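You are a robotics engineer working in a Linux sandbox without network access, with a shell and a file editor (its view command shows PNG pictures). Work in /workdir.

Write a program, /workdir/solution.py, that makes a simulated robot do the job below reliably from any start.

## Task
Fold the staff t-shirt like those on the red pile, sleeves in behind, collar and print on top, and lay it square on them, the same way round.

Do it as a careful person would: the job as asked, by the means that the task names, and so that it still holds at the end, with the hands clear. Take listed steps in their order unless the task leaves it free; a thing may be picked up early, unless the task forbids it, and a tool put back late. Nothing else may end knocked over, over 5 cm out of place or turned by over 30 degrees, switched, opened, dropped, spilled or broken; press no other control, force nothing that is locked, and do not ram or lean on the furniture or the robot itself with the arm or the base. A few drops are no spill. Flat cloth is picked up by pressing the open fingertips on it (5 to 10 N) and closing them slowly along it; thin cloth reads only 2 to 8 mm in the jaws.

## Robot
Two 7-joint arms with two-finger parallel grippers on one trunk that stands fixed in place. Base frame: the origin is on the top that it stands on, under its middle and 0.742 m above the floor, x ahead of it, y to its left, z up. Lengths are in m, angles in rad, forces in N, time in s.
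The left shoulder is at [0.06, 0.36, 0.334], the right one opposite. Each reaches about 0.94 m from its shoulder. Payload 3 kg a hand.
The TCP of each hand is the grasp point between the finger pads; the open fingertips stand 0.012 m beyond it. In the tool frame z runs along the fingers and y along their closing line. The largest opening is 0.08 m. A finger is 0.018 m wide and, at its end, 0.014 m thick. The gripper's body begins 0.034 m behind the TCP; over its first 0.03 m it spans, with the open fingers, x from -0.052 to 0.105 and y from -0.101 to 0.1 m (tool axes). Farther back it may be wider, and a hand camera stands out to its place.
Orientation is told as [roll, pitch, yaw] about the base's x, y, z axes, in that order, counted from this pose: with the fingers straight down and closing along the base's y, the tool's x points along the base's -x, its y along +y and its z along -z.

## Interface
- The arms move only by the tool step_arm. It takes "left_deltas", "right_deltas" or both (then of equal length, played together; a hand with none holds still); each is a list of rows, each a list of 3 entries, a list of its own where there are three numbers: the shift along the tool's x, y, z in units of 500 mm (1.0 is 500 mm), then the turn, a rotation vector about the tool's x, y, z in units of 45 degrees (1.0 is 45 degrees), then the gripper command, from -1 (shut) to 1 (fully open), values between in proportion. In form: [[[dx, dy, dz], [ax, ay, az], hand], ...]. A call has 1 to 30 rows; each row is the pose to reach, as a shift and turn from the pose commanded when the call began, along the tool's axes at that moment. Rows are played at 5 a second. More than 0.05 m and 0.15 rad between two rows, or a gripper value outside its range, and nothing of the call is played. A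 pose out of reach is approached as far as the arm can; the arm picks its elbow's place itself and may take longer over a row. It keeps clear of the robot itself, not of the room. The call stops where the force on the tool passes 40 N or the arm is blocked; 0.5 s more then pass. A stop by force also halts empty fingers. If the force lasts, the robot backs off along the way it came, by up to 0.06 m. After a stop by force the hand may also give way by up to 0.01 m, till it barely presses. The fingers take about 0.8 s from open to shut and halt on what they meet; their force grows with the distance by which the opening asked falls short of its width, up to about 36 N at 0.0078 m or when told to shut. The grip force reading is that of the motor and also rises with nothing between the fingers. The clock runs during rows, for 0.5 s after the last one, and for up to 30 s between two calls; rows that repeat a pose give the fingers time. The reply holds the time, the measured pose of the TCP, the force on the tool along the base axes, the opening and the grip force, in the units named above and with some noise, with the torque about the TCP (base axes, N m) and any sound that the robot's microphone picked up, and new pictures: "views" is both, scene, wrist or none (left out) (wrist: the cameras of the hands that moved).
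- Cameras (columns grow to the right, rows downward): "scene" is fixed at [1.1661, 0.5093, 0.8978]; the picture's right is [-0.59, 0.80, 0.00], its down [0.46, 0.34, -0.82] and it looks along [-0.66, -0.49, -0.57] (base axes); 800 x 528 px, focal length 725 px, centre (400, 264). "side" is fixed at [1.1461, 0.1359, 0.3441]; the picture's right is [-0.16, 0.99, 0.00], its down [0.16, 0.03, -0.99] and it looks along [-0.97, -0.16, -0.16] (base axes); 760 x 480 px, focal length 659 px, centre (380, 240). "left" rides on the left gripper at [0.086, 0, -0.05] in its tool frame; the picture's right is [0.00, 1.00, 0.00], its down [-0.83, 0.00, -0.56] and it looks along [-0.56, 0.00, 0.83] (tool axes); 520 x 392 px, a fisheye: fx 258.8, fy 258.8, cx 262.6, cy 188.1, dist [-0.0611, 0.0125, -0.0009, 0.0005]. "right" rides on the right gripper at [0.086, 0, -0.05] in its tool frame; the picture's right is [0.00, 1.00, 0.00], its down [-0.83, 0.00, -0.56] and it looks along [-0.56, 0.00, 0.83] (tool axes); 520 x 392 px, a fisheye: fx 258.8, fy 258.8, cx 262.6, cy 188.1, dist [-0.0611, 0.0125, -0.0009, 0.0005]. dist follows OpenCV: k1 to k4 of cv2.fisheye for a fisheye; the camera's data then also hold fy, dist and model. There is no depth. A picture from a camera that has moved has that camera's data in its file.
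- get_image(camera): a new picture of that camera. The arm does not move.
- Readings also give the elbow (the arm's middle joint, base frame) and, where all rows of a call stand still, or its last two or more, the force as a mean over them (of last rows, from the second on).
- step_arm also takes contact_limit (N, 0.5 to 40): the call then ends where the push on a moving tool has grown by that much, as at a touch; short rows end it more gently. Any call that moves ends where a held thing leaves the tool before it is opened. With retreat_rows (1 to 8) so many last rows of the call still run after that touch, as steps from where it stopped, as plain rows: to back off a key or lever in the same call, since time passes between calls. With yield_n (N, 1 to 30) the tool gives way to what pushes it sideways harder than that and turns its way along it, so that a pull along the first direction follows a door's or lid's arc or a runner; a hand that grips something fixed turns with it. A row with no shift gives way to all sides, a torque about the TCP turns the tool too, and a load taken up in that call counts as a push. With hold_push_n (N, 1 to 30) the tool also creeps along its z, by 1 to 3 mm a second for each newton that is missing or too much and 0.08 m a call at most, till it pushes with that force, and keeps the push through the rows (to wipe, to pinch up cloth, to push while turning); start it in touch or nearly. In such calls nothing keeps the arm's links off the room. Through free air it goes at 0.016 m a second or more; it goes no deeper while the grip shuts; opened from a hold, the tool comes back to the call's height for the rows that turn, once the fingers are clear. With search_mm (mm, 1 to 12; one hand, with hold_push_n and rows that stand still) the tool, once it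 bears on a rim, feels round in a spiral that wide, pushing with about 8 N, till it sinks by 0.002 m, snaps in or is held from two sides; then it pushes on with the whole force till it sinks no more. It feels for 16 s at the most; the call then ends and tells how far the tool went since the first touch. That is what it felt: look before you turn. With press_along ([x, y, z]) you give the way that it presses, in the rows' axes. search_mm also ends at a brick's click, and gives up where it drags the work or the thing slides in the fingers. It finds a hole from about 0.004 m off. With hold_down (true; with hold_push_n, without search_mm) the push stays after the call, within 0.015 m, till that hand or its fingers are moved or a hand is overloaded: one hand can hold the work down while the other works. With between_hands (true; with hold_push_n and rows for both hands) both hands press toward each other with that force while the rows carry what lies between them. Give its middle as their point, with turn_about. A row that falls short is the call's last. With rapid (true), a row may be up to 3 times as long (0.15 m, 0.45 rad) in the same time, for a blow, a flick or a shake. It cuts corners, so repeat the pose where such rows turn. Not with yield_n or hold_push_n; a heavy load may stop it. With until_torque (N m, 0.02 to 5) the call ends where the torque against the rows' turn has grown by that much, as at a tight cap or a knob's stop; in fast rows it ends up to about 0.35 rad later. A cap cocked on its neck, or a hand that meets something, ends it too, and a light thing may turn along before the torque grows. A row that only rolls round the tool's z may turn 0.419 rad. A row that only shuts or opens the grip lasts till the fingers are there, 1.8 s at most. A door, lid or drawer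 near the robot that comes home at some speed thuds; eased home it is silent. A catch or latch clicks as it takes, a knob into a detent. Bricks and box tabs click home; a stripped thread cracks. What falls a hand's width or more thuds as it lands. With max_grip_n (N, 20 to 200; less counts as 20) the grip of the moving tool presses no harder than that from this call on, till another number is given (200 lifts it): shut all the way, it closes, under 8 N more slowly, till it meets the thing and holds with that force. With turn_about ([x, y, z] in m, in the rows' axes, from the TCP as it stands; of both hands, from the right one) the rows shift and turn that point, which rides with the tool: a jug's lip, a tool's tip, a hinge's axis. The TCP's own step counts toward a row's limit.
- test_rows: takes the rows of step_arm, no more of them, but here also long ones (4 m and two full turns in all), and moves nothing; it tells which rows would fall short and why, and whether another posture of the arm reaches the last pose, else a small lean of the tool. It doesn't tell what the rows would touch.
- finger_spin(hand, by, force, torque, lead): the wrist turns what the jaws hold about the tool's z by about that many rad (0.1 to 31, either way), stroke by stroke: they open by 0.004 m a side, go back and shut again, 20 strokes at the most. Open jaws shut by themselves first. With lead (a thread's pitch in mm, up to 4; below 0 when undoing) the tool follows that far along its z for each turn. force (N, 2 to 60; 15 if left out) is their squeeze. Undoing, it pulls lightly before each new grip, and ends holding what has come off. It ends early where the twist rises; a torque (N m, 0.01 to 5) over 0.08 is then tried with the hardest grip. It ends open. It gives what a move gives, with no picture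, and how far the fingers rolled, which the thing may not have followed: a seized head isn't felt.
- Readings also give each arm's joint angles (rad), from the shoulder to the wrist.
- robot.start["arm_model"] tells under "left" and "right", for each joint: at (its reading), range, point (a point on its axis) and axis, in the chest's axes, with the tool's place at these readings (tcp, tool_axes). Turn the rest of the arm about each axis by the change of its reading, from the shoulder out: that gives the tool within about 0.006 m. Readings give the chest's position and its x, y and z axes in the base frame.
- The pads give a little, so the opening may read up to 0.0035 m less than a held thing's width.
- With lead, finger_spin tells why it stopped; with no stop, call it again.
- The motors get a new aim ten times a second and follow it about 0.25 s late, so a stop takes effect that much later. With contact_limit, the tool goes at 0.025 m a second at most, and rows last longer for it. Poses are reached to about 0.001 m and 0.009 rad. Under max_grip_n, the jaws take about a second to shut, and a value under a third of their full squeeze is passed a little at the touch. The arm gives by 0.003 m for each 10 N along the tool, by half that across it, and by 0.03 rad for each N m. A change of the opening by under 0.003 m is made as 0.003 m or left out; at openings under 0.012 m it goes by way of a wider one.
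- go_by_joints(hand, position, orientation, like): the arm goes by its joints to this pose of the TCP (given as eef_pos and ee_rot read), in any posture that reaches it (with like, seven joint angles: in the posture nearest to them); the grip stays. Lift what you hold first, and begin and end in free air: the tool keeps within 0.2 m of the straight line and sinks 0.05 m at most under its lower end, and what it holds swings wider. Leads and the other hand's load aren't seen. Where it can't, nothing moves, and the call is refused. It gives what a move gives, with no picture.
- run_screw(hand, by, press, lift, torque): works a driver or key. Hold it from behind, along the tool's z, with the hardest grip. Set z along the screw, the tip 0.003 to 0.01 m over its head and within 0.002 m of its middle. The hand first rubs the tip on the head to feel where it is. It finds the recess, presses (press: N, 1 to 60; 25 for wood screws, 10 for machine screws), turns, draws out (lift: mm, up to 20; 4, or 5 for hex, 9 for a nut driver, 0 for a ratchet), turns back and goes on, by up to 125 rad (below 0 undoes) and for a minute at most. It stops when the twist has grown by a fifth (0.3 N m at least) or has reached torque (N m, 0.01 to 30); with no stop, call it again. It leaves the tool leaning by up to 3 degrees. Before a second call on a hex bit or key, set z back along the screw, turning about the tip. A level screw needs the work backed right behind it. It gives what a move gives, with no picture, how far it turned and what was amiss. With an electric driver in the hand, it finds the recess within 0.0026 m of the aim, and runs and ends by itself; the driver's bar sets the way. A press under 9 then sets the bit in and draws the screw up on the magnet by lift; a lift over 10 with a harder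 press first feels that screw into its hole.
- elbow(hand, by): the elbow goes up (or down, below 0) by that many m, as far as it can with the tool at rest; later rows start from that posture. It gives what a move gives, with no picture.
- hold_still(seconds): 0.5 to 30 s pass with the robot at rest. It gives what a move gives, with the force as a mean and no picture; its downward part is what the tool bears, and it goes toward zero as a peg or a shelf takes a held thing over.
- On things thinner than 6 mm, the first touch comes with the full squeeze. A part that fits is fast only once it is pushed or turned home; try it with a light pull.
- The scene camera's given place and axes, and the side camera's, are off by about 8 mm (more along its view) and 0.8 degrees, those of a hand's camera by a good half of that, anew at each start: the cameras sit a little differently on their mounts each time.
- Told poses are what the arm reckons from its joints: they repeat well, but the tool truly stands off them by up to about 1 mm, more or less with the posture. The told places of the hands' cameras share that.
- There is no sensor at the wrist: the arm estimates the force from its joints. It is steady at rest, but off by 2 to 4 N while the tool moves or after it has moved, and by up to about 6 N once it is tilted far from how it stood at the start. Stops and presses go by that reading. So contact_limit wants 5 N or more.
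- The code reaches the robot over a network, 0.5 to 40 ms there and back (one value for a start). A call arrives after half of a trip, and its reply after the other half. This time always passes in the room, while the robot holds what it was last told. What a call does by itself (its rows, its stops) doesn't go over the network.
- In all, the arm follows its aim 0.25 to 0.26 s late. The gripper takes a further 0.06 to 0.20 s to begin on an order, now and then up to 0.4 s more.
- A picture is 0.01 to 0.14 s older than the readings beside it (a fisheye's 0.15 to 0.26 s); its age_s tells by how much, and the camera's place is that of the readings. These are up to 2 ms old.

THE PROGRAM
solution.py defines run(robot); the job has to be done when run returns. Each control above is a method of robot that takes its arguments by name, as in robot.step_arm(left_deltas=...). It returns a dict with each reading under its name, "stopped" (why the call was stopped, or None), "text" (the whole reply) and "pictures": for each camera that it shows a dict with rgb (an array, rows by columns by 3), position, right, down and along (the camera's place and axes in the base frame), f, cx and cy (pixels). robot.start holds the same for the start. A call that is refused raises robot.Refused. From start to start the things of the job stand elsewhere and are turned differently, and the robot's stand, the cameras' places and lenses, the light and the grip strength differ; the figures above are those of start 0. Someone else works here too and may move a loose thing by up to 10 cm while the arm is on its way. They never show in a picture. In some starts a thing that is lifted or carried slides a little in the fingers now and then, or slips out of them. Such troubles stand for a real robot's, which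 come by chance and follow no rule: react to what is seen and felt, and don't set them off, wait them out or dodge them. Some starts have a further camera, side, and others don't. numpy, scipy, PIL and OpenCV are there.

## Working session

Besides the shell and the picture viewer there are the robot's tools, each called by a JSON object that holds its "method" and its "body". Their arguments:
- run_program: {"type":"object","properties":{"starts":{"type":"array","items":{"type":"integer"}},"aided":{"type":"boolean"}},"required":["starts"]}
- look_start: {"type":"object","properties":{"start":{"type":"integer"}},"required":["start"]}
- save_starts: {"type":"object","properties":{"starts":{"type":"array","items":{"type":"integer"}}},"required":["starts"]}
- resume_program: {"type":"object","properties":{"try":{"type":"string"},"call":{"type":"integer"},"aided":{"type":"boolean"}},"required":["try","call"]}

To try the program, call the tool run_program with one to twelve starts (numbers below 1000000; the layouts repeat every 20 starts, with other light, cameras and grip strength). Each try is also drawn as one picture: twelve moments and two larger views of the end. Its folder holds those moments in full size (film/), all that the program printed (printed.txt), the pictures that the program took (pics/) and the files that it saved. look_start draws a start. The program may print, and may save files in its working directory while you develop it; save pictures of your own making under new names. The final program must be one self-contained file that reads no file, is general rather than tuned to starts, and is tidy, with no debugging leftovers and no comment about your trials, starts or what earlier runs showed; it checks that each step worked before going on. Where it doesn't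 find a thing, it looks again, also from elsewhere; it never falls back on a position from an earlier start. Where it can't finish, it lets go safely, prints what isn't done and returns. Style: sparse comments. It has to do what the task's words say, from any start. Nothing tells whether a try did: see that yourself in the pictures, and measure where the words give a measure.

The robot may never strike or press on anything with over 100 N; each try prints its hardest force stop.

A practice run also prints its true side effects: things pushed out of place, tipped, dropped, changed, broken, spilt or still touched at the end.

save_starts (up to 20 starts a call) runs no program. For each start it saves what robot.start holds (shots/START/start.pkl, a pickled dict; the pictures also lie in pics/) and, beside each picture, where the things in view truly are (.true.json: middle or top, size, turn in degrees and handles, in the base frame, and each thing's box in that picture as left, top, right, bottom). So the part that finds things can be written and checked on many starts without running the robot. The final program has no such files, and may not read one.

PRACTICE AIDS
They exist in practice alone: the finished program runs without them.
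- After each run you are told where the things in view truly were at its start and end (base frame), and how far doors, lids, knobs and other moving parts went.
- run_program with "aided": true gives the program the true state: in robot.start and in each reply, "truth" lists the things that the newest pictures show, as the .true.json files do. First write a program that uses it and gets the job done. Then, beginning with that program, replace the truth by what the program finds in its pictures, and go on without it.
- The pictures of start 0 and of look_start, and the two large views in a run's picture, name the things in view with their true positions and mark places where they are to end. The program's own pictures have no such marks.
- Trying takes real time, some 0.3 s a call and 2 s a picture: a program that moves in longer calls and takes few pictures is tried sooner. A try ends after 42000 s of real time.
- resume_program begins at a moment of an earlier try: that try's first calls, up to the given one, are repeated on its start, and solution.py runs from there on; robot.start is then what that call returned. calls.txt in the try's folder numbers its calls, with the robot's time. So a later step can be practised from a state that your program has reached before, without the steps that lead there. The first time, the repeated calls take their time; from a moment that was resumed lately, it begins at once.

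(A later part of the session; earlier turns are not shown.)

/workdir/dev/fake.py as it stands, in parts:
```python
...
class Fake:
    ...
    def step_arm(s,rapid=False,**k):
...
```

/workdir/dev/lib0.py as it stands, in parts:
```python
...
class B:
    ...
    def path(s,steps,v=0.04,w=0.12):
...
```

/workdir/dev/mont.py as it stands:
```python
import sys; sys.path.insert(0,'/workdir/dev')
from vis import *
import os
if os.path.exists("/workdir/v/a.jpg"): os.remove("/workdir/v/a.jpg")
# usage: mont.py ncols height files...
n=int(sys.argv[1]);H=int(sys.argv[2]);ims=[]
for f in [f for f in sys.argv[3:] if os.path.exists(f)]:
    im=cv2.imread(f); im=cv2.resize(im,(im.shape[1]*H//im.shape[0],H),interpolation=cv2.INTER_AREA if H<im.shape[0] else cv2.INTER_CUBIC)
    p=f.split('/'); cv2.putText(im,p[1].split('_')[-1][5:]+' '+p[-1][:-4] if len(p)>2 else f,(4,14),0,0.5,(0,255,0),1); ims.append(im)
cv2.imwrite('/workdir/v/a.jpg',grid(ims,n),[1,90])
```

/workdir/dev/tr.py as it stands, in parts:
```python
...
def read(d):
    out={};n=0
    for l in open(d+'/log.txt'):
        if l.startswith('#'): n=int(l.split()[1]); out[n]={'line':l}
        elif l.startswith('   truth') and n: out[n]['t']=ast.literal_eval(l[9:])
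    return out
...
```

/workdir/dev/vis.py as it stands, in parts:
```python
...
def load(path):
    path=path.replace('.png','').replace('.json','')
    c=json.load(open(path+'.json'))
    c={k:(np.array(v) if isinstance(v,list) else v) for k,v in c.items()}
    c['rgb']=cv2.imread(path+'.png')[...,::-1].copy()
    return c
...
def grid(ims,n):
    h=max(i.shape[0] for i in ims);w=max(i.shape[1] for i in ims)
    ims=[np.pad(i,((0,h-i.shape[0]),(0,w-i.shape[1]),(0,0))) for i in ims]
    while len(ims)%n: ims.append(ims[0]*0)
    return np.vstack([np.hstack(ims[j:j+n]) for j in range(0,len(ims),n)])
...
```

View /workdir/v/a.jpg

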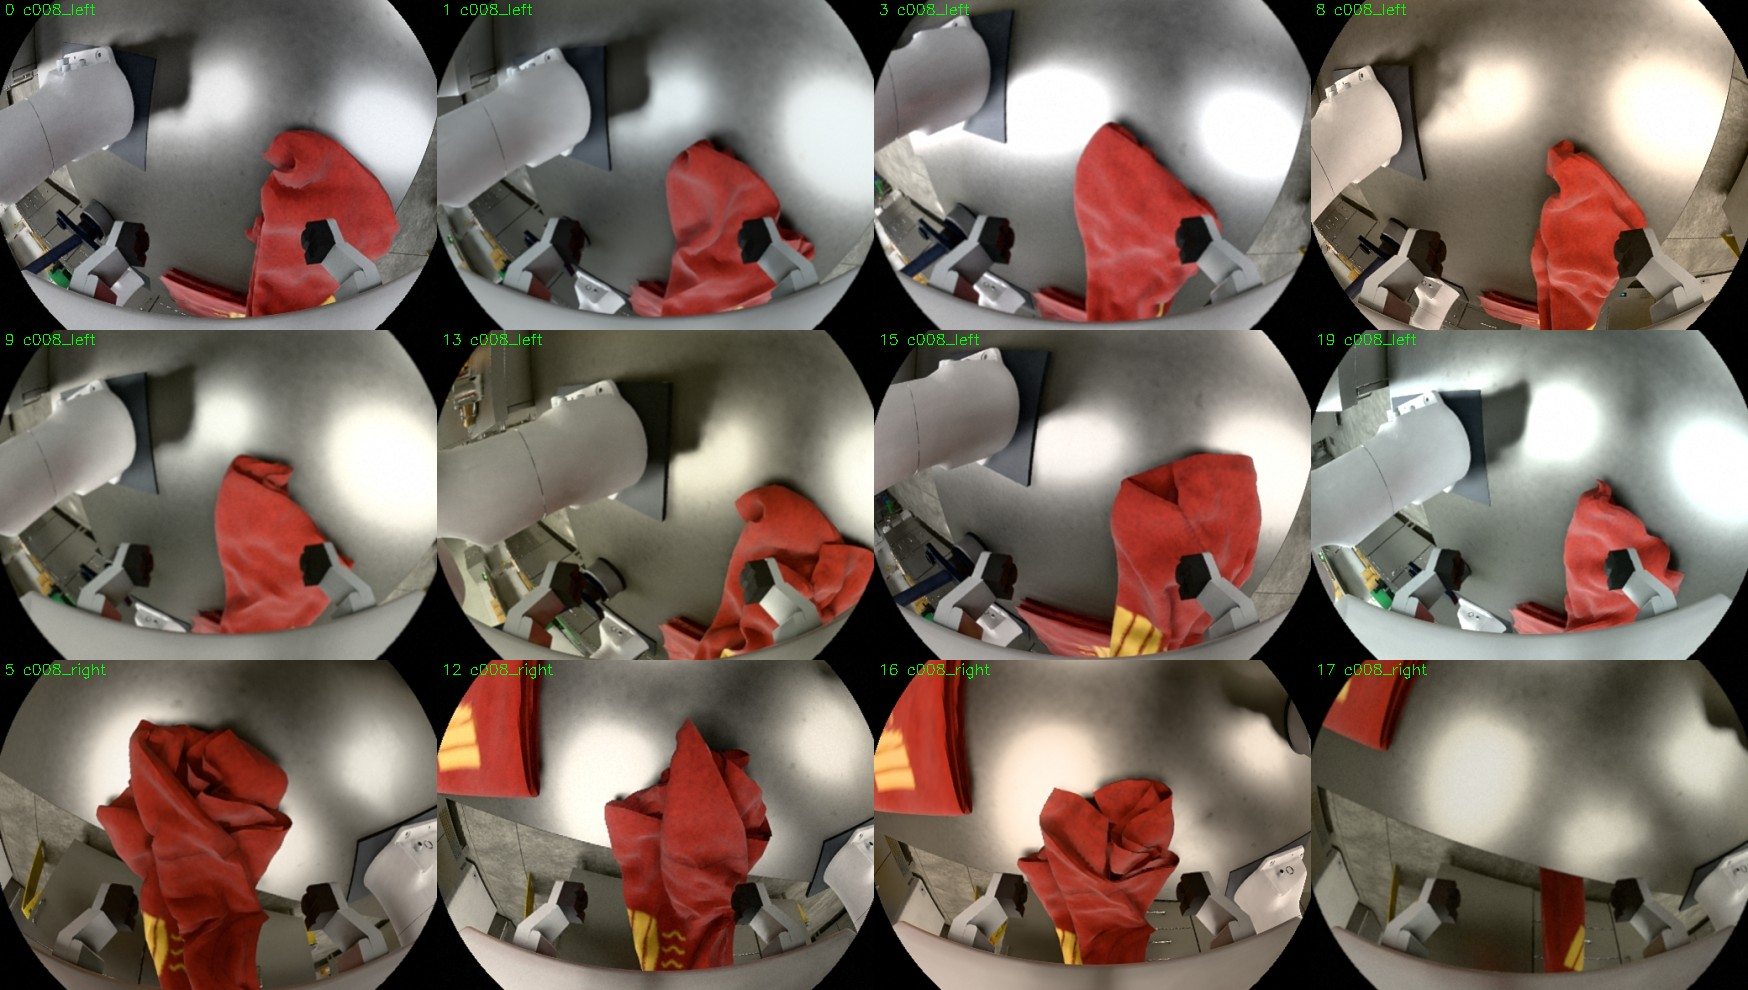

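```bash
cd /workdir
python3 - <<'E'
import pickle
s=pickle.load(open('shots/0/start.pkl','rb'))
print(s.keys()); print(s['arm_model']['left']); print(s['text'][-900:])
print({k:v for k,v in s['pictures']['left'].items() if k!='rgb'})
E
grep -rh "test_rows\|fall short\|would" runs/00[1-5]*/log.txt runs/00[1-5]*/printed.txt 2>/dev/null | cut -c1-420 | head -8; ls dev
```

```text
dict_keys(['stopped', 'text', 'time_s', 'left_eef_pos', 'left_ee_rot', 'left_force', 'left_torque', 'left_gripper_width', 'left_grip_force', 'left_joint angles', 'left_elbow', 'right_eef_pos', 'right_ee_rot', 'right_force', 'right_torque', 'right_gripper_width', 'right_grip_force', 'right_joint angles', 'right_elbow', 'chest position', 'chest axes', 'pictures', 'arm_model'])
{'at': [0.02164, -0.28711, 0.09146, 2.34729, 0.0267, 1.08106, 0.09634], 'range': [[-2.86234, 2.86234], [-1.72788, 1.72788], [-2.86234, 2.86234], [0.10472, 3.03687], [-2.86234, 2.86234], [-0.57596, 3.12414], [-3.64774, 2.07694]], 'point': [[0.06, 0.36, 0.0], [0.06, 0.36, 0.0], [-0.0294, 0.3619, 0.3031], [0.0492, 0.3527, 0.3264], [0.4248, 0.3143, 0.2182], [0.4248, 0.3143, 0.2182], [0.5123, 0.306, 0.1112]], 'axis': [[0.0, 0.0, -1.0], [0.0216, 0.9998, 0.0], [0.283, -0.0061, -0.9591], [0.1091, 0.9937, 0.0258], [-0.8781, 0.0841, 0.4711], [0.0966, 0.9953, 0.0023], [0.0006, -0.0024, 1.0]], 'slides': [False, False, False, False, False, False, False], 'tcp': [0.5123, 0.3063, 0.0112], 'tool_axes': [[-1.0, 0.0005, 0.0006], [0.0005, 1.0, 0.0024], [-0.0006, 0.0024, -1.0]]}
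time_s: 0.0
left_eef_pos: [0.5124, 0.3061, 0.345]
left_ee_rot: [0.002, 0.0, -0.002]
left_force: [0.0, 0.0, 0.0]
left_torque: [0.0, 0.0, 0.0]
left_gripper_width: 0.0799
left_grip_force: 0.1
left_joint angles: [0.021, -0.286, 0.091, 2.347, 0.026, 1.08, 0.096]
left_elbow: [0.0489, 0.3528, 0.6601]
right_eef_pos: [0.6624, -0.184, 0.3627]
right_ee_rot: [0.0, 0.0, 0.0]
right_force: [0.0, 0.0, 0.0]
right_torque: [0.0, 0.0, 0.0]
right_gripper_width: 0.0799
right_grip_force: 0.1
right_joint angles: [0.209, 0.225, 0.082, 1.696, -0.019, 1.22, 0.298]
right_elbow: [0.206, -0.322, 0.6241]
chest position: [0.0001, 0.0001, 0.334]
chest axes: [[1.0, -0.0004, 0.0], [0.0004, 1.0, 0.0], [0.0, 0.0, 1.0]]
{'position': array([0.4247, 0.3056, 0.3969]), 'right': array([5.0e-04, 1.0e+00, 4.4e-03]), 'down': array([ 0.827 , -0.0029,  0.5621]), 'along': array([ 0.5621,  0.0034, -0.827 ]), 'f': 258.8, 'cx': 262.6, 'cy': 188.1, 'fy': 258.8, 'dist': array([-0.0611,  0.0125, -0.0009,  0.0005]), 'model': 'fisheye', 'age_s': 0.178}
e1.py
e2.py
e3.py
e4.py
fake.py
lg.sh
lib0.py
mont.py
tops.py
tr.py
vis.py
```

```bash
cd /workdir && cat > dev/motion.py <<'E'
import cv2
import numpy as np
from scipy import ndimage
from scipy.optimize import least_squares
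from scipy.spatial.transform import Rotation

HANDS = ("left", "right")
OTHER = {"left": "right", "right": "left"}
SIDE = {"left": 1.0, "right": -1.0}
SHOULDER = {h: np.array([0.06, 0.36 * SIDE[h], 0.334]) for h in HANDS}
UP = np.array([0.0, 0.0, 1.0])
DOWNWARD = np.diag([-1.0, 1.0, -1.0])
CAMERA_AT = np.array([0.086, 0.0, -0.05])
CAMERA_AXES = np.array([[0, 1, 0], [-0.8268, 0, -0.5625], [-0.5625, 0, 0.8268]]).T
FAST = dict(rapid=True, step=0.07, swing=0.24)


class Setback(Exception):
    pass


def unit(v):
    v = np.asarray(v, float)
    return v / (np.linalg.norm(v, axis=-1, keepdims=True) + 1e-12)


def length(v):
    return np.linalg.norm(v, axis=-1)


def heading(v):
    return np.arctan2(v[1], v[0])


def toward(angle):
    return np.stack([np.cos(angle), np.sin(angle), np.zeros_like(angle, float)], -1)


def wrap(angle, period=2 * np.pi):
    return (angle + period / 2) % period - period / 2


def excess(x):
    return np.maximum(x, 0)


def spin(rotvec):
    return Rotation.from_rotvec(rotvec).as_matrix()


def down(yaw):
    return spin(yaw * UP) @ DOWNWARD


def bearing(hand, p):
    return heading(p - SHOULDER[hand])


def easy_yaw(hand, p, yaw, period=np.pi):
    middle = bearing(hand, p) - 0.7 * SIDE[hand]
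    return middle + wrap(yaw - middle, period)


def camera_pose(place, target, right):
    along = unit(np.subtract(target, place))
    right = unit(right - along * np.dot(right, along))
    axes = np.stack([right, np.cross(along, right), along], 1)
    turn = Rotation.from_matrix(axes @ CAMERA_AXES.T).as_matrix()
    return place - turn @ CAMERA_AT, turn


class Arms:
    """Plays steps of the form {hand: (position, orientation, opening)}; None keeps a value."""

    def __init__(self, robot):
        self.robot = robot
        self.reading = robot.start
        self.aim = {h: (*self.measured(h), 0.08 if self.width(h) > 0.02 else 0.0) for h in HANDS}

    def measured(self, hand):
        turn = Rotation.from_euler("xyz", self.reading[hand + "_ee_rot"]).as_matrix()
        return np.array(self.reading[hand + "_eef_pos"]), turn @ DOWNWARD

    def place(self, hand):
        return self.aim[hand][0]

    def width(self, hand):
        return self.reading[hand + "_gripper_width"]

    def track(self, steps, step, swing):
        now = {h: self.aim[h] for h in HANDS if any(h in s for s in steps)}
        track = {h: [] for h in now}
        for s in steps:
            goal, turns, count = {}, {}, s.get("rows", 1)
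            for h, old in now.items():
                new = (*s.get(h, ()), None, None, None)
                goal[h] = tuple(o if n is None else n for o, n in zip(old, new))
                turns[h] = Rotation.from_matrix(old[1].T @ goal[h][1]).as_rotvec()
                need = max(length(goal[h][0] - old[0]) / s.get("step", step), length(turns[h]) / swing)
                count = max(count, int(np.ceil(need)))
            for h, (p, turn, opening) in now.items():
                track[h] += [(p + f * (goal[h][0] - p), turn @ spin(f * turns[h]), goal[h][2])
                             for f in np.arange(1, count + 1) / count]
            now = goal
        return track

    def rows(self, track):
        rows = {}
        for h, poses in track.items():
            p, turn, _ = self.aim[h]
            rows[h + "_deltas"] = [[(turn.T @ (q - p) / 0.5).tolist(),
                                    (Rotation.from_matrix(turn.T @ r).as_rotvec() * 4 / np.pi).tolist(),
                                    opening / 0.04 - 1] for q, r, opening in poses]
        return rows

    def test(self, *steps):
        track = self.track(steps, 9, 1.6)
        return self.robot.test_rows(**self.rows(track))

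    def move(self, *steps, step=0.04, swing=0.13, views=None, **options):
        track = self.track(steps, step, swing)
        count = len(next(iter(track.values())))
        for first in range(0, count, 30):
            part = {h: poses[first:first + 30] for h, poses in track.items()}
            if views and first + 30 >= count:
                options["views"] = views
            self.reading = self.robot.step_arm(**self.rows(part), **options)
            for h, poses in part.items():
                p, turn = self.measured(h)
                off = length(p - poses[-1][0]) > 0.008 or np.trace(turn.T @ poses[-1][1]) < 2.99
                cut = self.reading["stopped"] or "out of reach" in self.reading["text"]
                self.aim[h] = (p, turn, poses[-1][2]) if cut else poses[-1]
            if cut:
                return False
        return True
E
cat > dev/spy.py <<'E'


import json as _json, time as _time, traceback as _tb
_LOG=open('log.txt','w')
def log(*a):
    print(*[np.round(x,4).tolist() if isinstance(x,(np.ndarray,float)) else x for x in a],file=_LOG,flush=True)
class Spy:
    def __init__(s,robot): s._r=robot; s.start=robot.start; s.Refused=robot.Refused; s.n=0; s.truth=robot.start.get('truth'); s.shirt=None; s.note(robot.start)
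    def note(s,r):
        for t in r.get('truth') or []:
            if t['name']=='staff t-shirt': s.shirt=t; log('   truth',t)
    def __getattr__(s,name):
        def call(**k):
            t0=_time.time(); s.n+=1
            try: r=getattr(s._r,name)(**k)
            except s.Refused as e: log('#',s.n,name,'REFUSED',e); raise
            for c,v in (r.get('pictures') or {}).items():
                cv2.imwrite(f'c{s.n:03d}_{c}.png',v['rgb'][...,::-1])
                _json.dump({k:(x.tolist() if isinstance(x,np.ndarray) else x) for k,x in v.items() if k!='rgb'},open(f'c{s.n:03d}_{c}.json','w'))
            extra=[l for l in r['text'].split('\n') if not l.startswith(('left_','right_','chest','time_s','left joints allow','right joints allow','stops so far','stopped in'))]
            fn=[f.name for f in _tb.extract_stack() if f.filename==__file__ and f.name not in('call','move','run','test','fits','go')][-2:]
            if 'left_eef_pos' in r and name!='test_rows':
                log('#',s.n,'/'.join(fn),'t',r['time_s'],*[f"{h[0]}{np.round(r[h+'_eef_pos'],3).tolist()} w{r[h+'_gripper_width']}" for h in HANDS if h+'_deltas' in k or k.get('hand')==h],list(r.get('pictures') or '') or '',r['stopped'] or '',extra or '')
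                log('   state',*[(r[h+'_joint angles'],r[h+'_force']) for h in HANDS],'real',round(_time.time()-t0,1))
            else: log('#',s.n,'/'.join(fn),name,extra)
            s.note(r)
            return r
        return call
_run=run
def run(robot):
    try: _run(Spy(robot))
    except Exception: log(_tb.format_exc()); print('EXC')
E
cat > dev/e5.py <<'E'
def run(robot):
    a=Arms(robot)
    V=lambda *x:np.array(x,float)
    top=lambda h,p,z:camera_pose(p+z*UP,p,toward(bearing(h,p)+np.pi/2))
    a.move({'left':top('left',V(0.5,0.3,0),0.6),'right':top('right',V(0.36,-0.14,0),0.62)},{'rows':2},views='wrist',**FAST)
    if robot.start['pictures']['left']['cx']!=262.6: return
    C=V(0.38,0,0.24)
    for h in HANDS:
        g=OTHER[h]; s=SIDE[h]
        b=bearing(h,C)
        hang=(V(0.38,0,1.04),spin(1.45*toward(b-np.pi/2))@down(b))
        a.move({g:(V(0.5,-0.4*s,0.35),down(0))},**FAST)
        a.move({h:hang},**FAST)
        for ang in(145,90):
            d=toward(s*np.radians(ang)); pose=camera_pose(C-0.3*d,C,np.cross(UP,d))
            r=a.test({g:pose}); log(list(r.keys()),{k:v for k,v in r.items() if k not in('text','pictures')})
            a.move({g:pose},{'rows':2},views='both',**FAST)
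        d=toward(s*np.radians(120)); R=spin(1.65*np.cross(d,UP))@down(heading(d))
        a.move({g:(C-0.15*d,R)},**FAST)
        a.move({g:(C+0.03*d,R)},views='both')
        a.test({g:(C+0.6*d,R)},{g:(C+0.75*UP,R)},{g:(V(0,0,0.3),R)},{g:(V(0.06,0,0.3),R)})
        a.move({g:(C-0.15*d,R)},{g:(V(0.5,-0.4*s,0.35),down(0))},{h:(V(0.5,0.4*s,0.35),down(0))},**FAST)
E
cat dev/motion.py dev/e5.py dev/spy.py > solution.py; python3 -c "import ast;ast.parse(open('solution.py').read())"
```

```text
(no output)
```

{"method": "run_program", "body": {"starts": [0,1,2,3,4,5,6,7,8,9,10,11], "aided": true}}

```text
start 0: the program ran to its end; ended at 39 s after 21 calls; force stops 0; side effects: none; picture: runs/008_start0/film.png
truly, at the start (base frame, m): staff t-shirt middle [0.36, 0.183, 0.042], its own corners (two of the hem, then the upper outer ends) [[0.391, 0.094, 0.003], [0.339, 0.189, 0.0], [0.502, 0.135, 0.01], [0.319, 0.101, -0.001]], the middle of its top edge [0.365, 0.297, 0.003], 12% lying open; folded staff t-shirt middle [0.401, -0.142, 0.028], turned 107.0 degrees; folded staff t-shirt middle [0.405, -0.135, 0.008], turned 104.0 degrees
truly, at the end (base frame, m): staff t-shirt middle [0.36, 0.183, 0.042], its own corners (two of the hem, then the upper outer ends) [[0.391, 0.094, 0.003], [0.339, 0.189, 0.0], [0.502, 0.135, 0.01], [0.319, 0.101, -0.001]], the middle of its top edge [0.365, 0.297, 0.003], 12% lying open; folded staff t-shirt middle [0.401, -0.142, 0.028], turned 107.0 degrees; folded staff t-shirt middle [0.405, -0.135, 0.008], turned 104.0 degrees

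start 1: the program ran to its end; ended at 39 s after 21 calls; force stops 0; side effects: none; picture: runs/008_start1/film.png
truly, at the start (base frame, m): staff t-shirt middle [0.405, 0.124, 0.038], its own corners (two of the hem, then the upper outer ends) [[0.393, 0.218, -0.001], [0.424, 0.114, -0.004], [0.276, 0.199, 0.006], [0.462, 0.196, -0.005]], the middle of its top edge [0.377, 0.013, -0.001], 12% lying open; folded staff t-shirt middle [0.348, -0.193, 0.024], turned 82.0 degrees; folded staff t-shirt middle [0.355, -0.188, 0.004], turned 79.0 degrees
truly, at the end (base frame, m): staff t-shirt middle [0.405, 0.124, 0.038], its own corners (two of the hem, then the upper outer ends) [[0.392, 0.218, -0.001], [0.424, 0.114, -0.004], [0.275, 0.199, 0.006], [0.462, 0.196, -0.005]], the middle of its top edge [0.377, 0.013, -0.001], 12% lying open; folded staff t-shirt middle [0.348, -0.193, 0.024], turned 82.0 degrees; folded staff t-shirt middle [0.355, -0.188, 0.004], turned 79.0 degrees

start 2: the program ran to its end; ended at 37 s after 21 calls; force stops 0; side effects: none; picture: runs/008_start2/film.png
truly, at the start (base frame, m): staff t-shirt middle [0.311, 0.008, 0.043], its own corners (two of the hem, then the upper outer ends) [[0.233, 0.062, 0.004], [0.331, 0.015, 0.001], [0.168, -0.036, 0.011], [0.297, 0.098, 0.0]], the middle of its top edge [0.374, -0.088, 0.004], 12% lying open; folded staff t-shirt middle [0.545, -0.277, 0.028], turned 153.0 degrees; folded staff t-shirt middle [0.542, -0.27, 0.009], turned 150.0 degrees
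truly, at the end (base frame, m): staff t-shirt middle [0.311, 0.008, 0.043], its own corners (two of the hem, then the upper outer ends) [[0.233, 0.062, 0.004], [0.331, 0.015, 0.001], [0.168, -0.036, 0.011], [0.297, 0.098, 0.0]], the middle of its top edge [0.374, -0.088, 0.004], 12% lying open; folded staff t-shirt middle [0.545, -0.277, 0.028], turned 153.0 degrees; folded staff t-shirt middle [0.542, -0.27, 0.009], turned 150.0 degrees

start 3: the program ran to its end; ended at 40 s after 21 calls; force stops 0; side effects: none; picture: runs/008_start3/film.png
truly, at the start (base frame, m): staff t-shirt middle [0.412, 0.079, 0.038], its own corners (two of the hem, then the upper outer ends) [[0.389, 0.171, -0.001], [0.433, 0.072, -0.004], [0.275, 0.138, 0.006], [0.46, 0.157, -0.004]], the middle of its top edge [0.398, -0.034, -0.001], 12% lying open; folded staff t-shirt middle [0.36, -0.266, 0.024], turned 89.0 degrees; folded staff t-shirt middle [0.365, -0.26, 0.004], turned 86.0 degrees
truly, at the end (base frame, m): staff t-shirt middle [0.412, 0.079, 0.038], its own corners (two of the hem, then the upper outer ends) [[0.389, 0.171, -0.001], [0.433, 0.072, -0.004], [0.274, 0.138, 0.006], [0.46, 0.157, -0.004]], the middle of its top edge [0.398, -0.034, -0.001], 12% lying open; folded staff t-shirt middle [0.36, -0.266, 0.024], turned 89.0 degrees; folded staff t-shirt middle [0.365, -0.26, 0.004], turned 86.0 degrees

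start 4: the program ran to its end; ended at 39 s after 21 calls; force stops 0; side effects: none; picture: runs/008_start4/film.png
truly, at the start (base frame, m): staff t-shirt middle [0.311, -0.072, 0.041], its own corners (two of the hem, then the upper outer ends) [[0.378, -0.138, 0.002], [0.29, -0.076, -0.001], [0.459, -0.052, 0.009], [0.31, -0.163, -0.002]], the middle of its top edge [0.265, 0.033, 0.002], 12% lying open; folded staff t-shirt middle [0.505, -0.331, 0.027], turned 145.0 degrees; folded staff t-shirt middle [0.503, -0.323, 0.007], turned 142.0 degrees
truly, at the end (base frame, m): staff t-shirt middle [0.311, -0.072, 0.041], its own corners (two of the hem, then the upper outer ends) [[0.378, -0.138, 0.002], [0.29, -0.076, -0.001], [0.459, -0.052, 0.009], [0.31, -0.163, -0.002]], the middle of its top edge [0.265, 0.033, 0.002], 12% lying open; folded staff t-shirt middle [0.505, -0.331, 0.027], turned 145.0 degrees; folded staff t-shirt middle [0.503, -0.323, 0.007], turned 142.0 degrees

start 5: the program ran to its end; ended at 38 s after 21 calls; force stops 0; side effects: none; picture: runs/008_start5/film.png
truly, at the start (base frame, m): staff t-shirt middle [0.421, -0.047, 0.037], its own corners (two of the hem, then the upper outer ends) [[0.351, 0.016, -0.002], [0.443, -0.042, -0.006], [0.274, -0.074, 0.004], [0.418, 0.045, -0.006]], the middle of its top edge [0.472, -0.149, -0.002], 12% lying open; folded staff t-shirt middle [0.56, -0.357, 0.022], turned 132.0 degrees; folded staff t-shirt middle [0.56, -0.349, 0.003], turned 130.0 degrees
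truly, at the end (base frame, m): staff t-shirt middle [0.421, -0.047, 0.036], its own corners (two of the hem, then the upper outer ends) [[0.351, 0.016, -0.002], [0.443, -0.042, -0.006], [0.274, -0.075, 0.004], [0.418, 0.045, -0.006]], the middle of its top edge [0.472, -0.149, -0.002], 12% lying open; folded staff t-shirt middle [0.56, -0.357, 0.022], turned 132.0 degrees; folded staff t-shirt middle [0.56, -0.349, 0.003], turned 130.0 degrees

start 6: the program ran to its end; ended at 38 s after 21 calls; force stops 0; side effects: none; picture: runs/008_start6/film.png
truly, at the start (base frame, m): staff t-shirt middle [0.391, 0.128, 0.034], its own corners (two of the hem, then the upper outer ends) [[0.359, 0.216, -0.005], [0.413, 0.122, -0.008], [0.249, 0.172, 0.002], [0.431, 0.21, -0.008]], the middle of its top edge [0.389, 0.013, -0.005], 12% lying open; folded staff t-shirt middle [0.381, -0.168, 0.02], turned 103.0 degrees; folded staff t-shirt middle [0.385, -0.161, 0.0], turned 100.0 degrees
truly, at the end (base frame, m): staff t-shirt middle [0.391, 0.128, 0.034], its own corners (two of the hem, then the upper outer ends) [[0.359, 0.216, -0.005], [0.413, 0.122, -0.008], [0.249, 0.172, 0.002], [0.431, 0.21, -0.008]], the middle of its top edge [0.389, 0.013, -0.005], 12% lying open; folded staff t-shirt middle [0.381, -0.168, 0.02], turned 103.0 degrees; folded staff t-shirt middle [0.385, -0.161, 0.0], turned 100.0 degrees

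start 7: the program ran to its end; ended at 39 s after 21 calls; force stops 0; side effects: none; picture: runs/008_start7/film.png
truly, at the start (base frame, m): staff t-shirt middle [0.398, -0.067, 0.041], its own corners (two of the hem, then the upper outer ends) [[0.471, -0.126, 0.002], [0.377, -0.073, -0.001], [0.543, -0.031, 0.009], [0.406, -0.158, -0.002]], the middle of its top edge [0.341, 0.033, 0.002], 12% lying open; folded staff t-shirt middle [0.58, -0.358, 0.027], turned 155.0 degrees; folded staff t-shirt middle [0.577, -0.35, 0.007], turned 152.0 degrees
truly, at the end (base frame, m): staff t-shirt middle [0.398, -0.066, 0.04], its own corners (two of the hem, then the upper outer ends) [[0.472, -0.126, 0.002], [0.377, -0.073, -0.001], [0.543, -0.03, 0.009], [0.406, -0.158, -0.002]], the middle of its top edge [0.341, 0.033, 0.002], 12% lying open; folded staff t-shirt middle [0.58, -0.358, 0.027], turned 155.0 degrees; folded staff t-shirt middle [0.577, -0.35, 0.007], turned 152.0 degrees

start 8: the program ran to its end; ended at 40 s after 21 calls; force stops 0; side effects: none; picture: runs/008_start8/film.png
truly, at the start (base frame, m): staff t-shirt middle [0.376, 0.064, 0.035], its own corners (two of the hem, then the upper outer ends) [[0.398, -0.028, -0.004], [0.356, 0.072, -0.007], [0.512, 0.002, 0.003], [0.327, -0.013, -0.008]], the middle of its top edge [0.393, 0.177, -0.004], 12% lying open; folded staff t-shirt middle [0.399, -0.299, 0.021], turned 89.0 degrees; folded staff t-shirt middle [0.404, -0.293, 0.001], turned 87.0 degrees
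truly, at the end (base frame, m): staff t-shirt middle [0.376, 0.064, 0.035], its own corners (two of the hem, then the upper outer ends) [[0.398, -0.028, -0.004], [0.356, 0.072, -0.007], [0.512, 0.002, 0.003], [0.327, -0.013, -0.008]], the middle of its top edge [0.393, 0.177, -0.004], 12% lying open; folded staff t-shirt middle [0.399, -0.299, 0.021], turned 89.0 degrees; folded staff t-shirt middle [0.404, -0.293, 0.001], turned 87.0 degrees

start 9: the program ran to its end; ended at 38 s after 21 calls; force stops 0; side effects: none; picture: runs/008_start9/film.png
truly, at the start (base frame, m): staff t-shirt middle [0.424, 0.104, 0.038], its own corners (two of the hem, then the upper outer ends) [[0.421, 0.198, -0.001], [0.442, 0.092, -0.004], [0.303, 0.192, 0.006], [0.488, 0.169, -0.004]], the middle of its top edge [0.384, -0.004, -0.001], 12% lying open; folded staff t-shirt middle [0.355, -0.214, 0.024], turned 81.0 degrees; folded staff t-shirt middle [0.361, -0.209, 0.004], turned 79.0 degrees
truly, at the end (base frame, m): staff t-shirt middle [0.423, 0.104, 0.038], its own corners (two of the hem, then the upper outer ends) [[0.421, 0.198, -0.001], [0.442, 0.092, -0.004], [0.3, 0.192, 0.006], [0.488, 0.169, -0.004]], the middle of its top edge [0.384, -0.004, -0.001], 12% lying open; folded staff t-shirt middle [0.355, -0.214, 0.024], turned 81.0 degrees; folded staff t-shirt middle [0.361, -0.209, 0.004], turned 79.0 degrees

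start 10: the program ran to its end; ended at 39 s after 21 calls; force stops 0; side effects: none; picture: runs/008_start10/film.png
truly, at the start (base frame, m): staff t-shirt middle [0.314, 0.011, 0.04], its own corners (two of the hem, then the upper outer ends) [[0.237, 0.065, 0.001], [0.335, 0.018, -0.002], [0.172, -0.034, 0.008], [0.3, 0.101, -0.002]], the middle of its top edge [0.377, -0.085, 0.001], 12% lying open; folded staff t-shirt middle [0.54, -0.328, 0.026], turned 136.0 degrees; folded staff t-shirt middle [0.539, -0.32, 0.007], turned 134.0 degrees
truly, at the end (base frame, m): staff t-shirt middle [0.314, 0.011, 0.04], its own corners (two of the hem, then the upper outer ends) [[0.237, 0.065, 0.001], [0.335, 0.018, -0.002], [0.172, -0.034, 0.008], [0.3, 0.101, -0.002]], the middle of its top edge [0.377, -0.085, 0.001], 12% lying open; folded staff t-shirt middle [0.54, -0.328, 0.026], turned 136.0 degrees; folded staff t-shirt middle [0.539, -0.32, 0.007], turned 134.0 degrees

start 11: the program ran to its end; ended at 38 s after 21 calls; force stops 0; side effects: none; picture: runs/008_start11/film.png
truly, at the start (base frame, m): staff t-shirt middle [0.383, 0.114, 0.038], its own corners (two of the hem, then the upper outer ends) [[0.414, 0.025, -0.001], [0.362, 0.12, -0.004], [0.525, 0.066, 0.006], [0.341, 0.033, -0.005]], the middle of its top edge [0.389, 0.229, -0.001], 12% lying open; folded staff t-shirt middle [0.383, -0.163, 0.024], turned 105.0 degrees; folded staff t-shirt middle [0.387, -0.156, 0.004], turned 102.0 degrees
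truly, at the end (base frame, m): staff t-shirt middle [0.383, 0.114, 0.038], its own corners (two of the hem, then the upper outer ends) [[0.414, 0.025, -0.001], [0.362, 0.12, -0.004], [0.525, 0.066, 0.006], [0.341, 0.033, -0.005]], the middle of its top edge [0.389, 0.229, -0.001], 12% lying open; folded staff t-shirt middle [0.383, -0.163, 0.024], turned 105.0 degrees; folded staff t-shirt middle [0.387, -0.156, 0.004], turned 102.0 degrees
```

{"method": "run_program", "body": {"starts": [12,13,14,15,16,17,18,19], "aided": true}}

```text
start 12: the program ran to its end; ended at 38 s after 21 calls; force stops 0; side effects: none; picture: runs/009_start12/film.png
truly, at the start (base frame, m): staff t-shirt middle [0.333, 0.055, 0.038], its own corners (two of the hem, then the upper outer ends) [[0.25, 0.102, -0.001], [0.353, 0.065, -0.004], [0.195, -0.002, 0.006], [0.31, 0.144, -0.005]], the middle of its top edge [0.405, -0.034, -0.001], 12% lying open; folded staff t-shirt middle [0.595, -0.189, 0.024], turned 155.0 degrees; folded staff t-shirt middle [0.592, -0.182, 0.004], turned 152.0 degrees
truly, at the end (base frame, m): staff t-shirt middle [0.333, 0.055, 0.038], its own corners (two of the hem, then the upper outer ends) [[0.25, 0.102, -0.001], [0.353, 0.065, -0.004], [0.195, -0.003, 0.006], [0.31, 0.144, -0.005]], the middle of its top edge [0.405, -0.034, -0.001], 12% lying open; folded staff t-shirt middle [0.595, -0.189, 0.024], turned 155.0 degrees; folded staff t-shirt middle [0.592, -0.182, 0.004], turned 152.0 degrees

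start 13: the program ran to its end; ended at 38 s after 21 calls; force stops 0; side effects: none; picture: runs/009_start13/film.png
truly, at the start (base frame, m): staff t-shirt middle [0.396, 0.184, 0.034], its own corners (two of the hem, then the upper outer ends) [[0.374, 0.276, -0.005], [0.416, 0.176, -0.008], [0.259, 0.245, 0.002], [0.445, 0.261, -0.008]], the middle of its top edge [0.38, 0.071, -0.005], 12% lying open; folded staff t-shirt middle [0.359, -0.103, 0.02], turned 98.0 degrees; folded staff t-shirt middle [0.363, -0.097, 0.0], turned 95.0 degrees
truly, at the end (base frame, m): staff t-shirt middle [0.396, 0.184, 0.034], its own corners (two of the hem, then the upper outer ends) [[0.374, 0.276, -0.005], [0.416, 0.176, -0.008], [0.259, 0.245, 0.002], [0.445, 0.261, -0.008]], the middle of its top edge [0.38, 0.071, -0.005], 12% lying open

start 14: the program ran to its end; ended at 38 s after 21 calls; force stops 0; side effects: none; picture: runs/009_start14/film.png
truly, at the start (base frame, m): staff t-shirt middle [0.352, 0.025, 0.039], its own corners (two of the hem, then the upper outer ends) [[0.282, 0.088, 0.0], [0.373, 0.03, -0.003], [0.205, -0.002, 0.007], [0.349, 0.116, -0.004]], the middle of its top edge [0.403, -0.078, 0.0], 12% lying open; folded staff t-shirt middle [0.531, -0.281, 0.024], turned 147.0 degrees; folded staff t-shirt middle [0.53, -0.273, 0.005], turned 144.0 degrees
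truly, at the end (base frame, m): staff t-shirt middle [0.352, 0.025, 0.039], its own corners (two of the hem, then the upper outer ends) [[0.282, 0.088, 0.0], [0.373, 0.03, -0.003], [0.205, -0.002, 0.007], [0.349, 0.116, -0.004]], the middle of its top edge [0.403, -0.078, 0.0], 12% lying open; folded staff t-shirt middle [0.531, -0.281, 0.024], turned 147.0 degrees; folded staff t-shirt middle [0.53, -0.273, 0.005], turned 144.0 degrees

start 15: the program ran to its end; ended at 38 s after 21 calls; force stops 0; side effects: none; picture: runs/009_start15/film.png
truly, at the start (base frame, m): staff t-shirt middle [0.374, 0.199, 0.035], its own corners (two of the hem, then the upper outer ends) [[0.345, 0.288, -0.004], [0.395, 0.192, -0.007], [0.233, 0.248, 0.003], [0.417, 0.28, -0.007]], the middle of its top edge [0.368, 0.085, -0.004], 12% lying open; folded staff t-shirt middle [0.329, -0.141, 0.021], turned 117.0 degrees; folded staff t-shirt middle [0.331, -0.133, 0.002], turned 115.0 degrees
truly, at the end (base frame, m): staff t-shirt middle [0.374, 0.199, 0.035], its own corners (two of the hem, then the upper outer ends) [[0.345, 0.288, -0.004], [0.395, 0.192, -0.007], [0.233, 0.248, 0.003], [0.417, 0.28, -0.007]], the middle of its top edge [0.368, 0.085, -0.004], 12% lying open

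start 16: the program ran to its end; ended at 40 s after 21 calls; force stops 0; side effects: none; picture: runs/009_start16/film.png
truly, at the start (base frame, m): staff t-shirt middle [0.303, 0.069, 0.041], its own corners (two of the hem, then the upper outer ends) [[0.219, 0.112, 0.002], [0.322, 0.079, -0.001], [0.167, 0.006, 0.009], [0.277, 0.157, -0.001]], the middle of its top edge [0.378, -0.017, 0.002], 12% lying open; folded staff t-shirt middle [0.558, -0.231, 0.027], turned 157.0 degrees; folded staff t-shirt middle [0.555, -0.224, 0.007], turned 154.0 degrees
truly, at the end (base frame, m): staff t-shirt middle [0.303, 0.069, 0.041], its own corners (two of the hem, then the upper outer ends) [[0.219, 0.112, 0.002], [0.322, 0.079, -0.001], [0.167, 0.006, 0.009], [0.277, 0.157, -0.001]], the middle of its top edge [0.378, -0.017, 0.002], 12% lying open; folded staff t-shirt middle [0.558, -0.231, 0.027], turned 157.0 degrees; folded staff t-shirt middle [0.555, -0.224, 0.007], turned 154.0 degrees

start 17: the program ran to its end; ended at 40 s after 21 calls; force stops 0; side effects: none; picture: runs/009_start17/film.png
truly, at the start (base frame, m): staff t-shirt middle [0.3, -0.039, 0.036], its own corners (two of the hem, then the upper outer ends) [[0.377, -0.094, -0.003], [0.279, -0.046, -0.006], [0.443, 0.004, 0.004], [0.313, -0.129, -0.007]], the middle of its top edge [0.238, 0.057, -0.003], 12% lying open; folded staff t-shirt middle [0.515, -0.348, 0.021], turned 131.0 degrees; folded staff t-shirt middle [0.515, -0.34, 0.002], turned 129.0 degrees
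truly, at the end (base frame, m): staff t-shirt middle [0.3, -0.039, 0.036], its own corners (two of the hem, then the upper outer ends) [[0.377, -0.094, -0.003], [0.279, -0.046, -0.006], [0.443, 0.004, 0.004], [0.313, -0.129, -0.007]], the middle of its top edge [0.238, 0.057, -0.003], 12% lying open; folded staff t-shirt middle [0.515, -0.348, 0.021], turned 131.0 degrees; folded staff t-shirt middle [0.515, -0.34, 0.002], turned 129.0 degrees

start 18: the program ran to its end; ended at 39 s after 21 calls; force stops 0; side effects: none; picture: runs/009_start18/film.png
truly, at the start (base frame, m): staff t-shirt middle [0.444, 0.007, 0.037], its own corners (two of the hem, then the upper outer ends) [[0.387, 0.083, -0.002], [0.466, 0.008, -0.005], [0.294, 0.009, 0.005], [0.459, 0.097, -0.005]], the middle of its top edge [0.474, -0.103, -0.002], 12% lying open; folded staff t-shirt middle [0.515, -0.31, 0.023], turned 128.0 degrees; folded staff t-shirt middle [0.516, -0.301, 0.003], turned 126.0 degrees
truly, at the end (base frame, m): staff t-shirt middle [0.444, 0.007, 0.037], its own corners (two of the hem, then the upper outer ends) [[0.387, 0.083, -0.002], [0.466, 0.008, -0.005], [0.294, 0.009, 0.005], [0.459, 0.097, -0.005]], the middle of its top edge [0.474, -0.103, -0.002], 12% lying open; folded staff t-shirt middle [0.515, -0.31, 0.023], turned 128.0 degrees; folded staff t-shirt middle [0.516, -0.301, 0.003], turned 126.0 degrees

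start 19: the program ran to its end; ended at 40 s after 21 calls; force stops 0; side effects: none; picture: runs/009_start19/film.png
truly, at the start (base frame, m): staff t-shirt middle [0.495, 0.132, 0.043], its own corners (two of the hem, then the upper outer ends) [[0.491, 0.227, 0.004], [0.514, 0.121, 0.001], [0.373, 0.218, 0.011], [0.558, 0.199, 0.0]], the middle of its top edge [0.458, 0.024, 0.004], 12% lying open; folded staff t-shirt middle [0.357, -0.151, 0.028], turned 90.0 degrees; folded staff t-shirt middle [0.362, -0.145, 0.009], turned 88.0 degrees
truly, at the end (base frame, m): staff t-shirt middle [0.495, 0.132, 0.043], its own corners (two of the hem, then the upper outer ends) [[0.491, 0.227, 0.004], [0.514, 0.121, 0.001], [0.372, 0.218, 0.011], [0.558, 0.199, 0.0]], the middle of its top edge [0.458, 0.024, 0.004], 12% lying open; folded staff t-shirt middle [0.357, -0.151, 0.028], turned 90.0 degrees; folded staff t-shirt middle [0.362, -0.145, 0.009], turned 88.0 degrees
```

```bash
cd /workdir; grep -v truth runs/008_start0/log.txt | cut -c1-700; head -8 runs/008_start0/calls.txt | cut -c1-150; python3 dev/mont.py 4 330 runs/008_start0/c001_left.png runs/008_start0/c001_right.png runs/008_start5/c001_left.png runs/008_start5/c001_right.png runs/008_start0/c005_right.png runs/008_start0/c007_right.png runs/008_start0/c009_right.png runs/008_start0/c009_scene.png
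```

```text
# 1  t 2.0 l[0.543, 0.295, 0.511] w0.0799 r[0.394, -0.114, 0.53] w0.0799 ['right', 'left']  
   state ([0.045, 0.23, 0.106, 1.272, -0.01, 2.232, 0.017], [-0.7, -0.2, -2.0]) ([0.367, -0.014, 0.264, 1.539, 0.002, 2.211, 0.003], [0.2, 0.2, -1.3]) real 3.4
# 2  t 3.8 r[0.5, -0.399, 0.35] w0.0799   
   state ([0.045, 0.23, 0.106, 1.272, -0.01, 2.232, 0.019], [-0.3, -0.9, -2.2]) ([0.037, -0.332, -0.117, 2.375, -0.042, 1.103, -0.056], [0.0, -1.0, -0.5]) real 1.5
# 3  t 6.3 l[0.38, -0.0, 1.04] w0.0799   
   state ([0.213, -0.166, 0.478, 0.972, 0.216, 0.866, -0.082], [-0.4, 0.0, 0.1]) ([0.035, -0.333, -0.117, 2.377, -0.047, 1.1, -0.056], [0.1, -0.9, -0.7]) real 2.2
# 4  test_rows ['every row is in reach']
# 5  t 9.5 r[0.552, -0.12, 0.283] w0.0799 ['scene', 'right']  
   state ([0.215, -0.166, 0.478, 0.974, 0.218, 0.864, -0.084], [-0.4, -0.4, -0.4]) ([0.344, 0.449, -0.168, 1.667, 0.71, 1.799, -2.491], [-0.6, -1.6, -2.1]) real 3.8
# 6  test_rows ['every row is in reach']
# 7  t 11.4 r[0.38, -0.21, 0.283] w0.0799 ['scene', 'right']  
   state ([0.215, -0.166, 0.476, 0.976, 0.22, 0.864, -0.084], [-0.7, 0.8, 1.5]) ([0.29, -0.536, -0.243, 2.862, 1.051, 1.04, -2.173], [0.2, -1.8, -0.1]) real 2.7
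# 8  t 12.9 r[0.455, -0.13, 0.239] w0.0799   
   state ([0.215, -0.168, 0.478, 0.976, 0.218, 0.862, -0.084], [-0.3, -0.5, 0.5]) ([0.368, 0.433, -0.332, 2.199, 1.265, 1.979, -2.69], [0.8, -2.6, -1.5]) real 1.2
# 9  t 14.6 r[0.365, 0.026, 0.24] w0.0799 ['scene', 'right']  
   state ([0.215, -0.166, 0.478, 0.976, 0.218, 0.862, -0.084], [-0.4, -0.3, -0.1]) ([0.567, 0.314, -0.12, 2.372, 1.56, 1.707, -2.684], [0.9, -2.3, -0.3]) real 2.3
# 10  test_rows ['right hand would fall short: row 1, 2, 3, 4 (row 1: the arm would meet the other arm; short by 0.18 m and 0.0 rad; another posture of the arm reaches the last pose)']
# 11  t 20.7 l[0.499, 0.4, 0.35] w0.0799 r[0.5, -0.4, 0.35] w0.0799   
   state ([-0.122, -0.332, 0.03, 2.377, 0.01, 1.101, -0.101], [-0.5, 0.6, 0.6]) ([-0.122, -0.335, 0.031, 2.381, 0.007, 1.094, -0.094], [-2.2, -0.2, 0.3]) real 4.0
# 12  t 21.4 l[0.499, 0.4, 0.35] w0.0799   
   state ([-0.122, -0.333, 0.03, 2.379, 0.01, 1.098, -0.099], [-0.3, 0.9, 0.4]) ([-0.122, -0.335, 0.031, 2.381, 0.007, 1.094, -0.094], [-2.1, -0.1, 0.2]) real 1.0
# 13  t 24.5 r[0.38, 0.0, 1.04] w0.0799   
   state ([-0.122, -0.333, 0.03, 2.379, 0.01, 1.098, -0.099], [1.1, 0.5, -1.1]) ([0.241, -0.159, 0.463, 0.963, 0.201, 0.874, -0.077], [1.0, -2.3, 0.7]) real 2.3
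# 14  test_rows ['every row is in reach']
# 15  t 27.7 l[0.552, 0.121, 0.283] w0.0799 ['scene', 'left']  
   state ([0.209, 0.442, -0.01, 1.677, 0.667, 1.766, -2.457], [-0.6, -1.3, -1.4]) ([0.243, -0.162, 0.459, 0.972, 0.206, 0.867, -0.08], [0.4, -1.6, 1.2]) real 4.9
# 16  test_rows ['every row is in reach']
# 17  t 29.5 l[0.38, 0.211, 0.283] w0.0799 ['scene', 'left']  
   state ([0.113, -0.518, -0.075, 2.854, 1.108, 1.117, -2.208], [0.0, -0.7, -0.1]) ([0.243, -0.164, 0.459, 0.972, 0.206, 0.867, -0.08], [0.5, -2.2, 2.3]) real 4.5
# 18  t 30.9 l[0.455, 0.13, 0.24] w0.0799   
   state ([0.182, 0.415, -0.133, 2.199, 1.22, 1.916, -2.667], [-1.3, -1.5, -1.6]) ([0.243, -0.164, 0.459, 0.974, 0.206, 0.866, -0.079], [1.2, -2.4, 2.5]) real 1.4
# 19  t 32.5 l[0.365, -0.027, 0.24] w0.0799 ['scene', 'left']  
   state ([0.377, 0.314, 0.077, 2.37, 1.531, 1.658, -2.683], [-0.3, -2.1, -1.9]) ([0.243, -0.164, 0.459, 0.972, 0.206, 0.867, -0.08], [1.2, -2.3, 2.2]) real 3.3
# 20  test_rows ['left hand would fall short: row 1, 2, 3, 4 (row 1: the arm would meet the other arm; short by 0.178 m and 0.0 rad; another posture of the arm reaches the last pose)']
# 21  t 38.5 l[0.5, 0.4, 0.35] w0.0799 r[0.5, -0.4, 0.35] w0.0799   
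   state ([-0.298, -0.34, 0.194, 2.379, 0.068, 1.098, -0.147], [0.3, 0.2, -0.4]) ([-0.112, -0.335, 0.017, 2.382, 0.009, 1.093, -0.101], [0.2, 0.9, -1.0]) real 4.8
1 2.0 s step_arm
2 3.8 s step_arm
3 6.3 s step_arm
4 6.4 s test_rows
5 9.5 s step_arm
6 9.6 s test_rows
7 11.4 s step_arm
8 12.9 s step_arm
```

View /workdir/v/a.jpg

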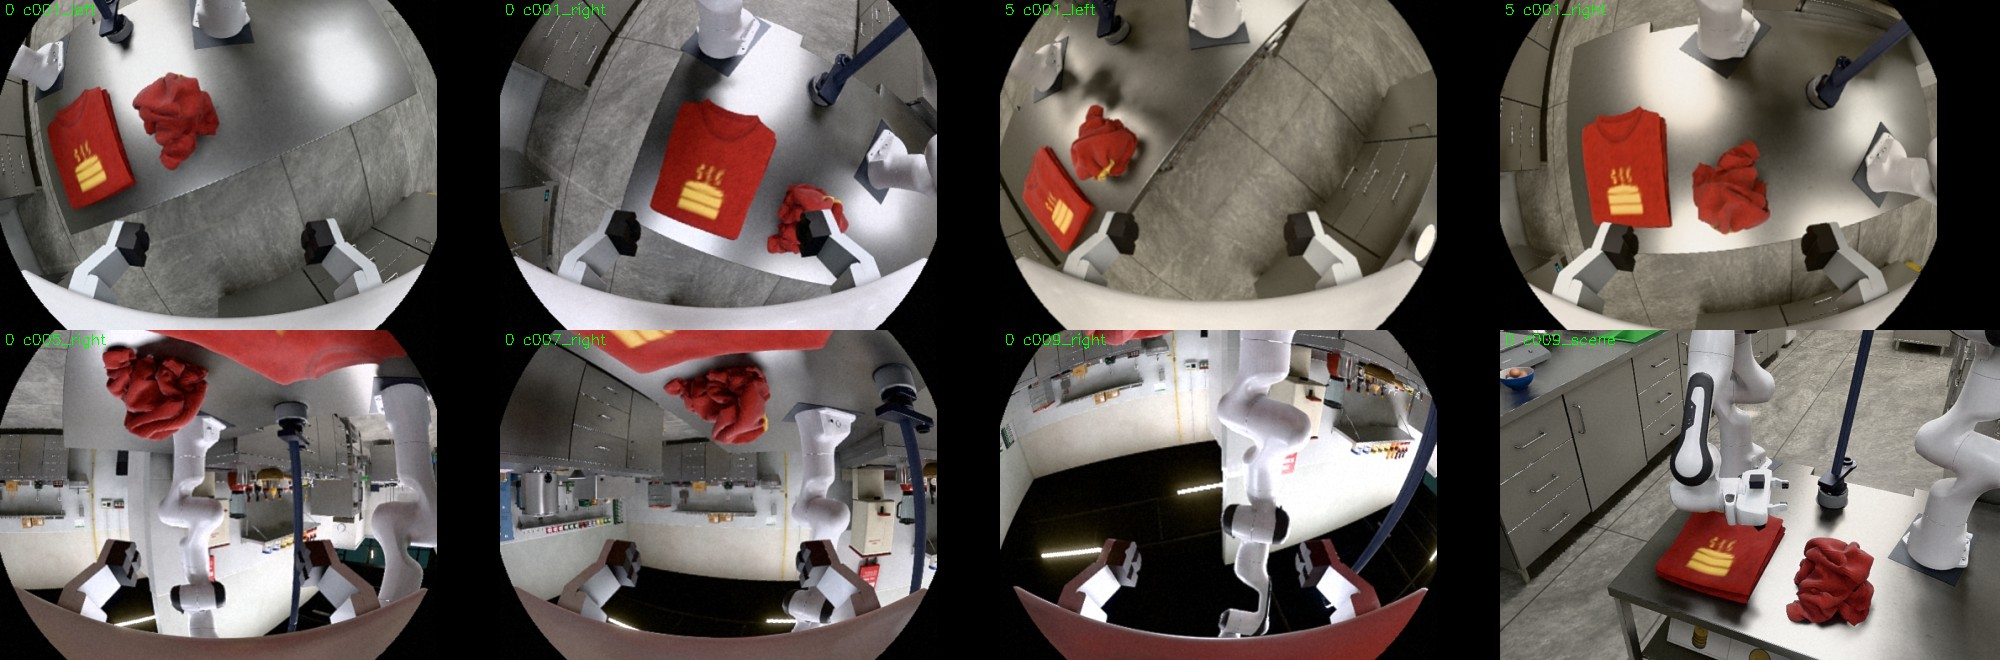

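```bash
cd /workdir && cat > /tmp/a.py <<'E'
import sys,glob; sys.path.insert(0,'dev')
from vis import *
fs=['runs/008_start0/c001_left','runs/008_start8/c001_right','runs/009_start13/c001_left','runs/008_start0/c005_right','runs/007_start13/c008_left','runs/007_start8/c008_left','runs/007_start19/c035_right','runs/007_start19/c050_left','runs/007_start8/c015_right','runs/007_start12/c008_right']
ims=[]
for f in fs:
    c=load(f); r=cv2.GaussianBlur(c['rgb'].astype(np.float32),(0,0),0.7)
    red=(r[...,0]-r[...,1])/(r[...,0]+12)
    cm=cv2.applyColorMap((np.floor(np.clip(red,0,0.799)*10)/7*255).astype(np.uint8),cv2.COLORMAP_TURBO)
    ims+=[c['rgb'][...,::-1],cm]
cv2.imwrite('v/a.jpg',cv2.resize(grid(ims,4),None,fx=.85,fy=.85,interpolation=cv2.INTER_AREA),[1,90])
E
python3 /tmp/a.py
```

```text
(no output)
```

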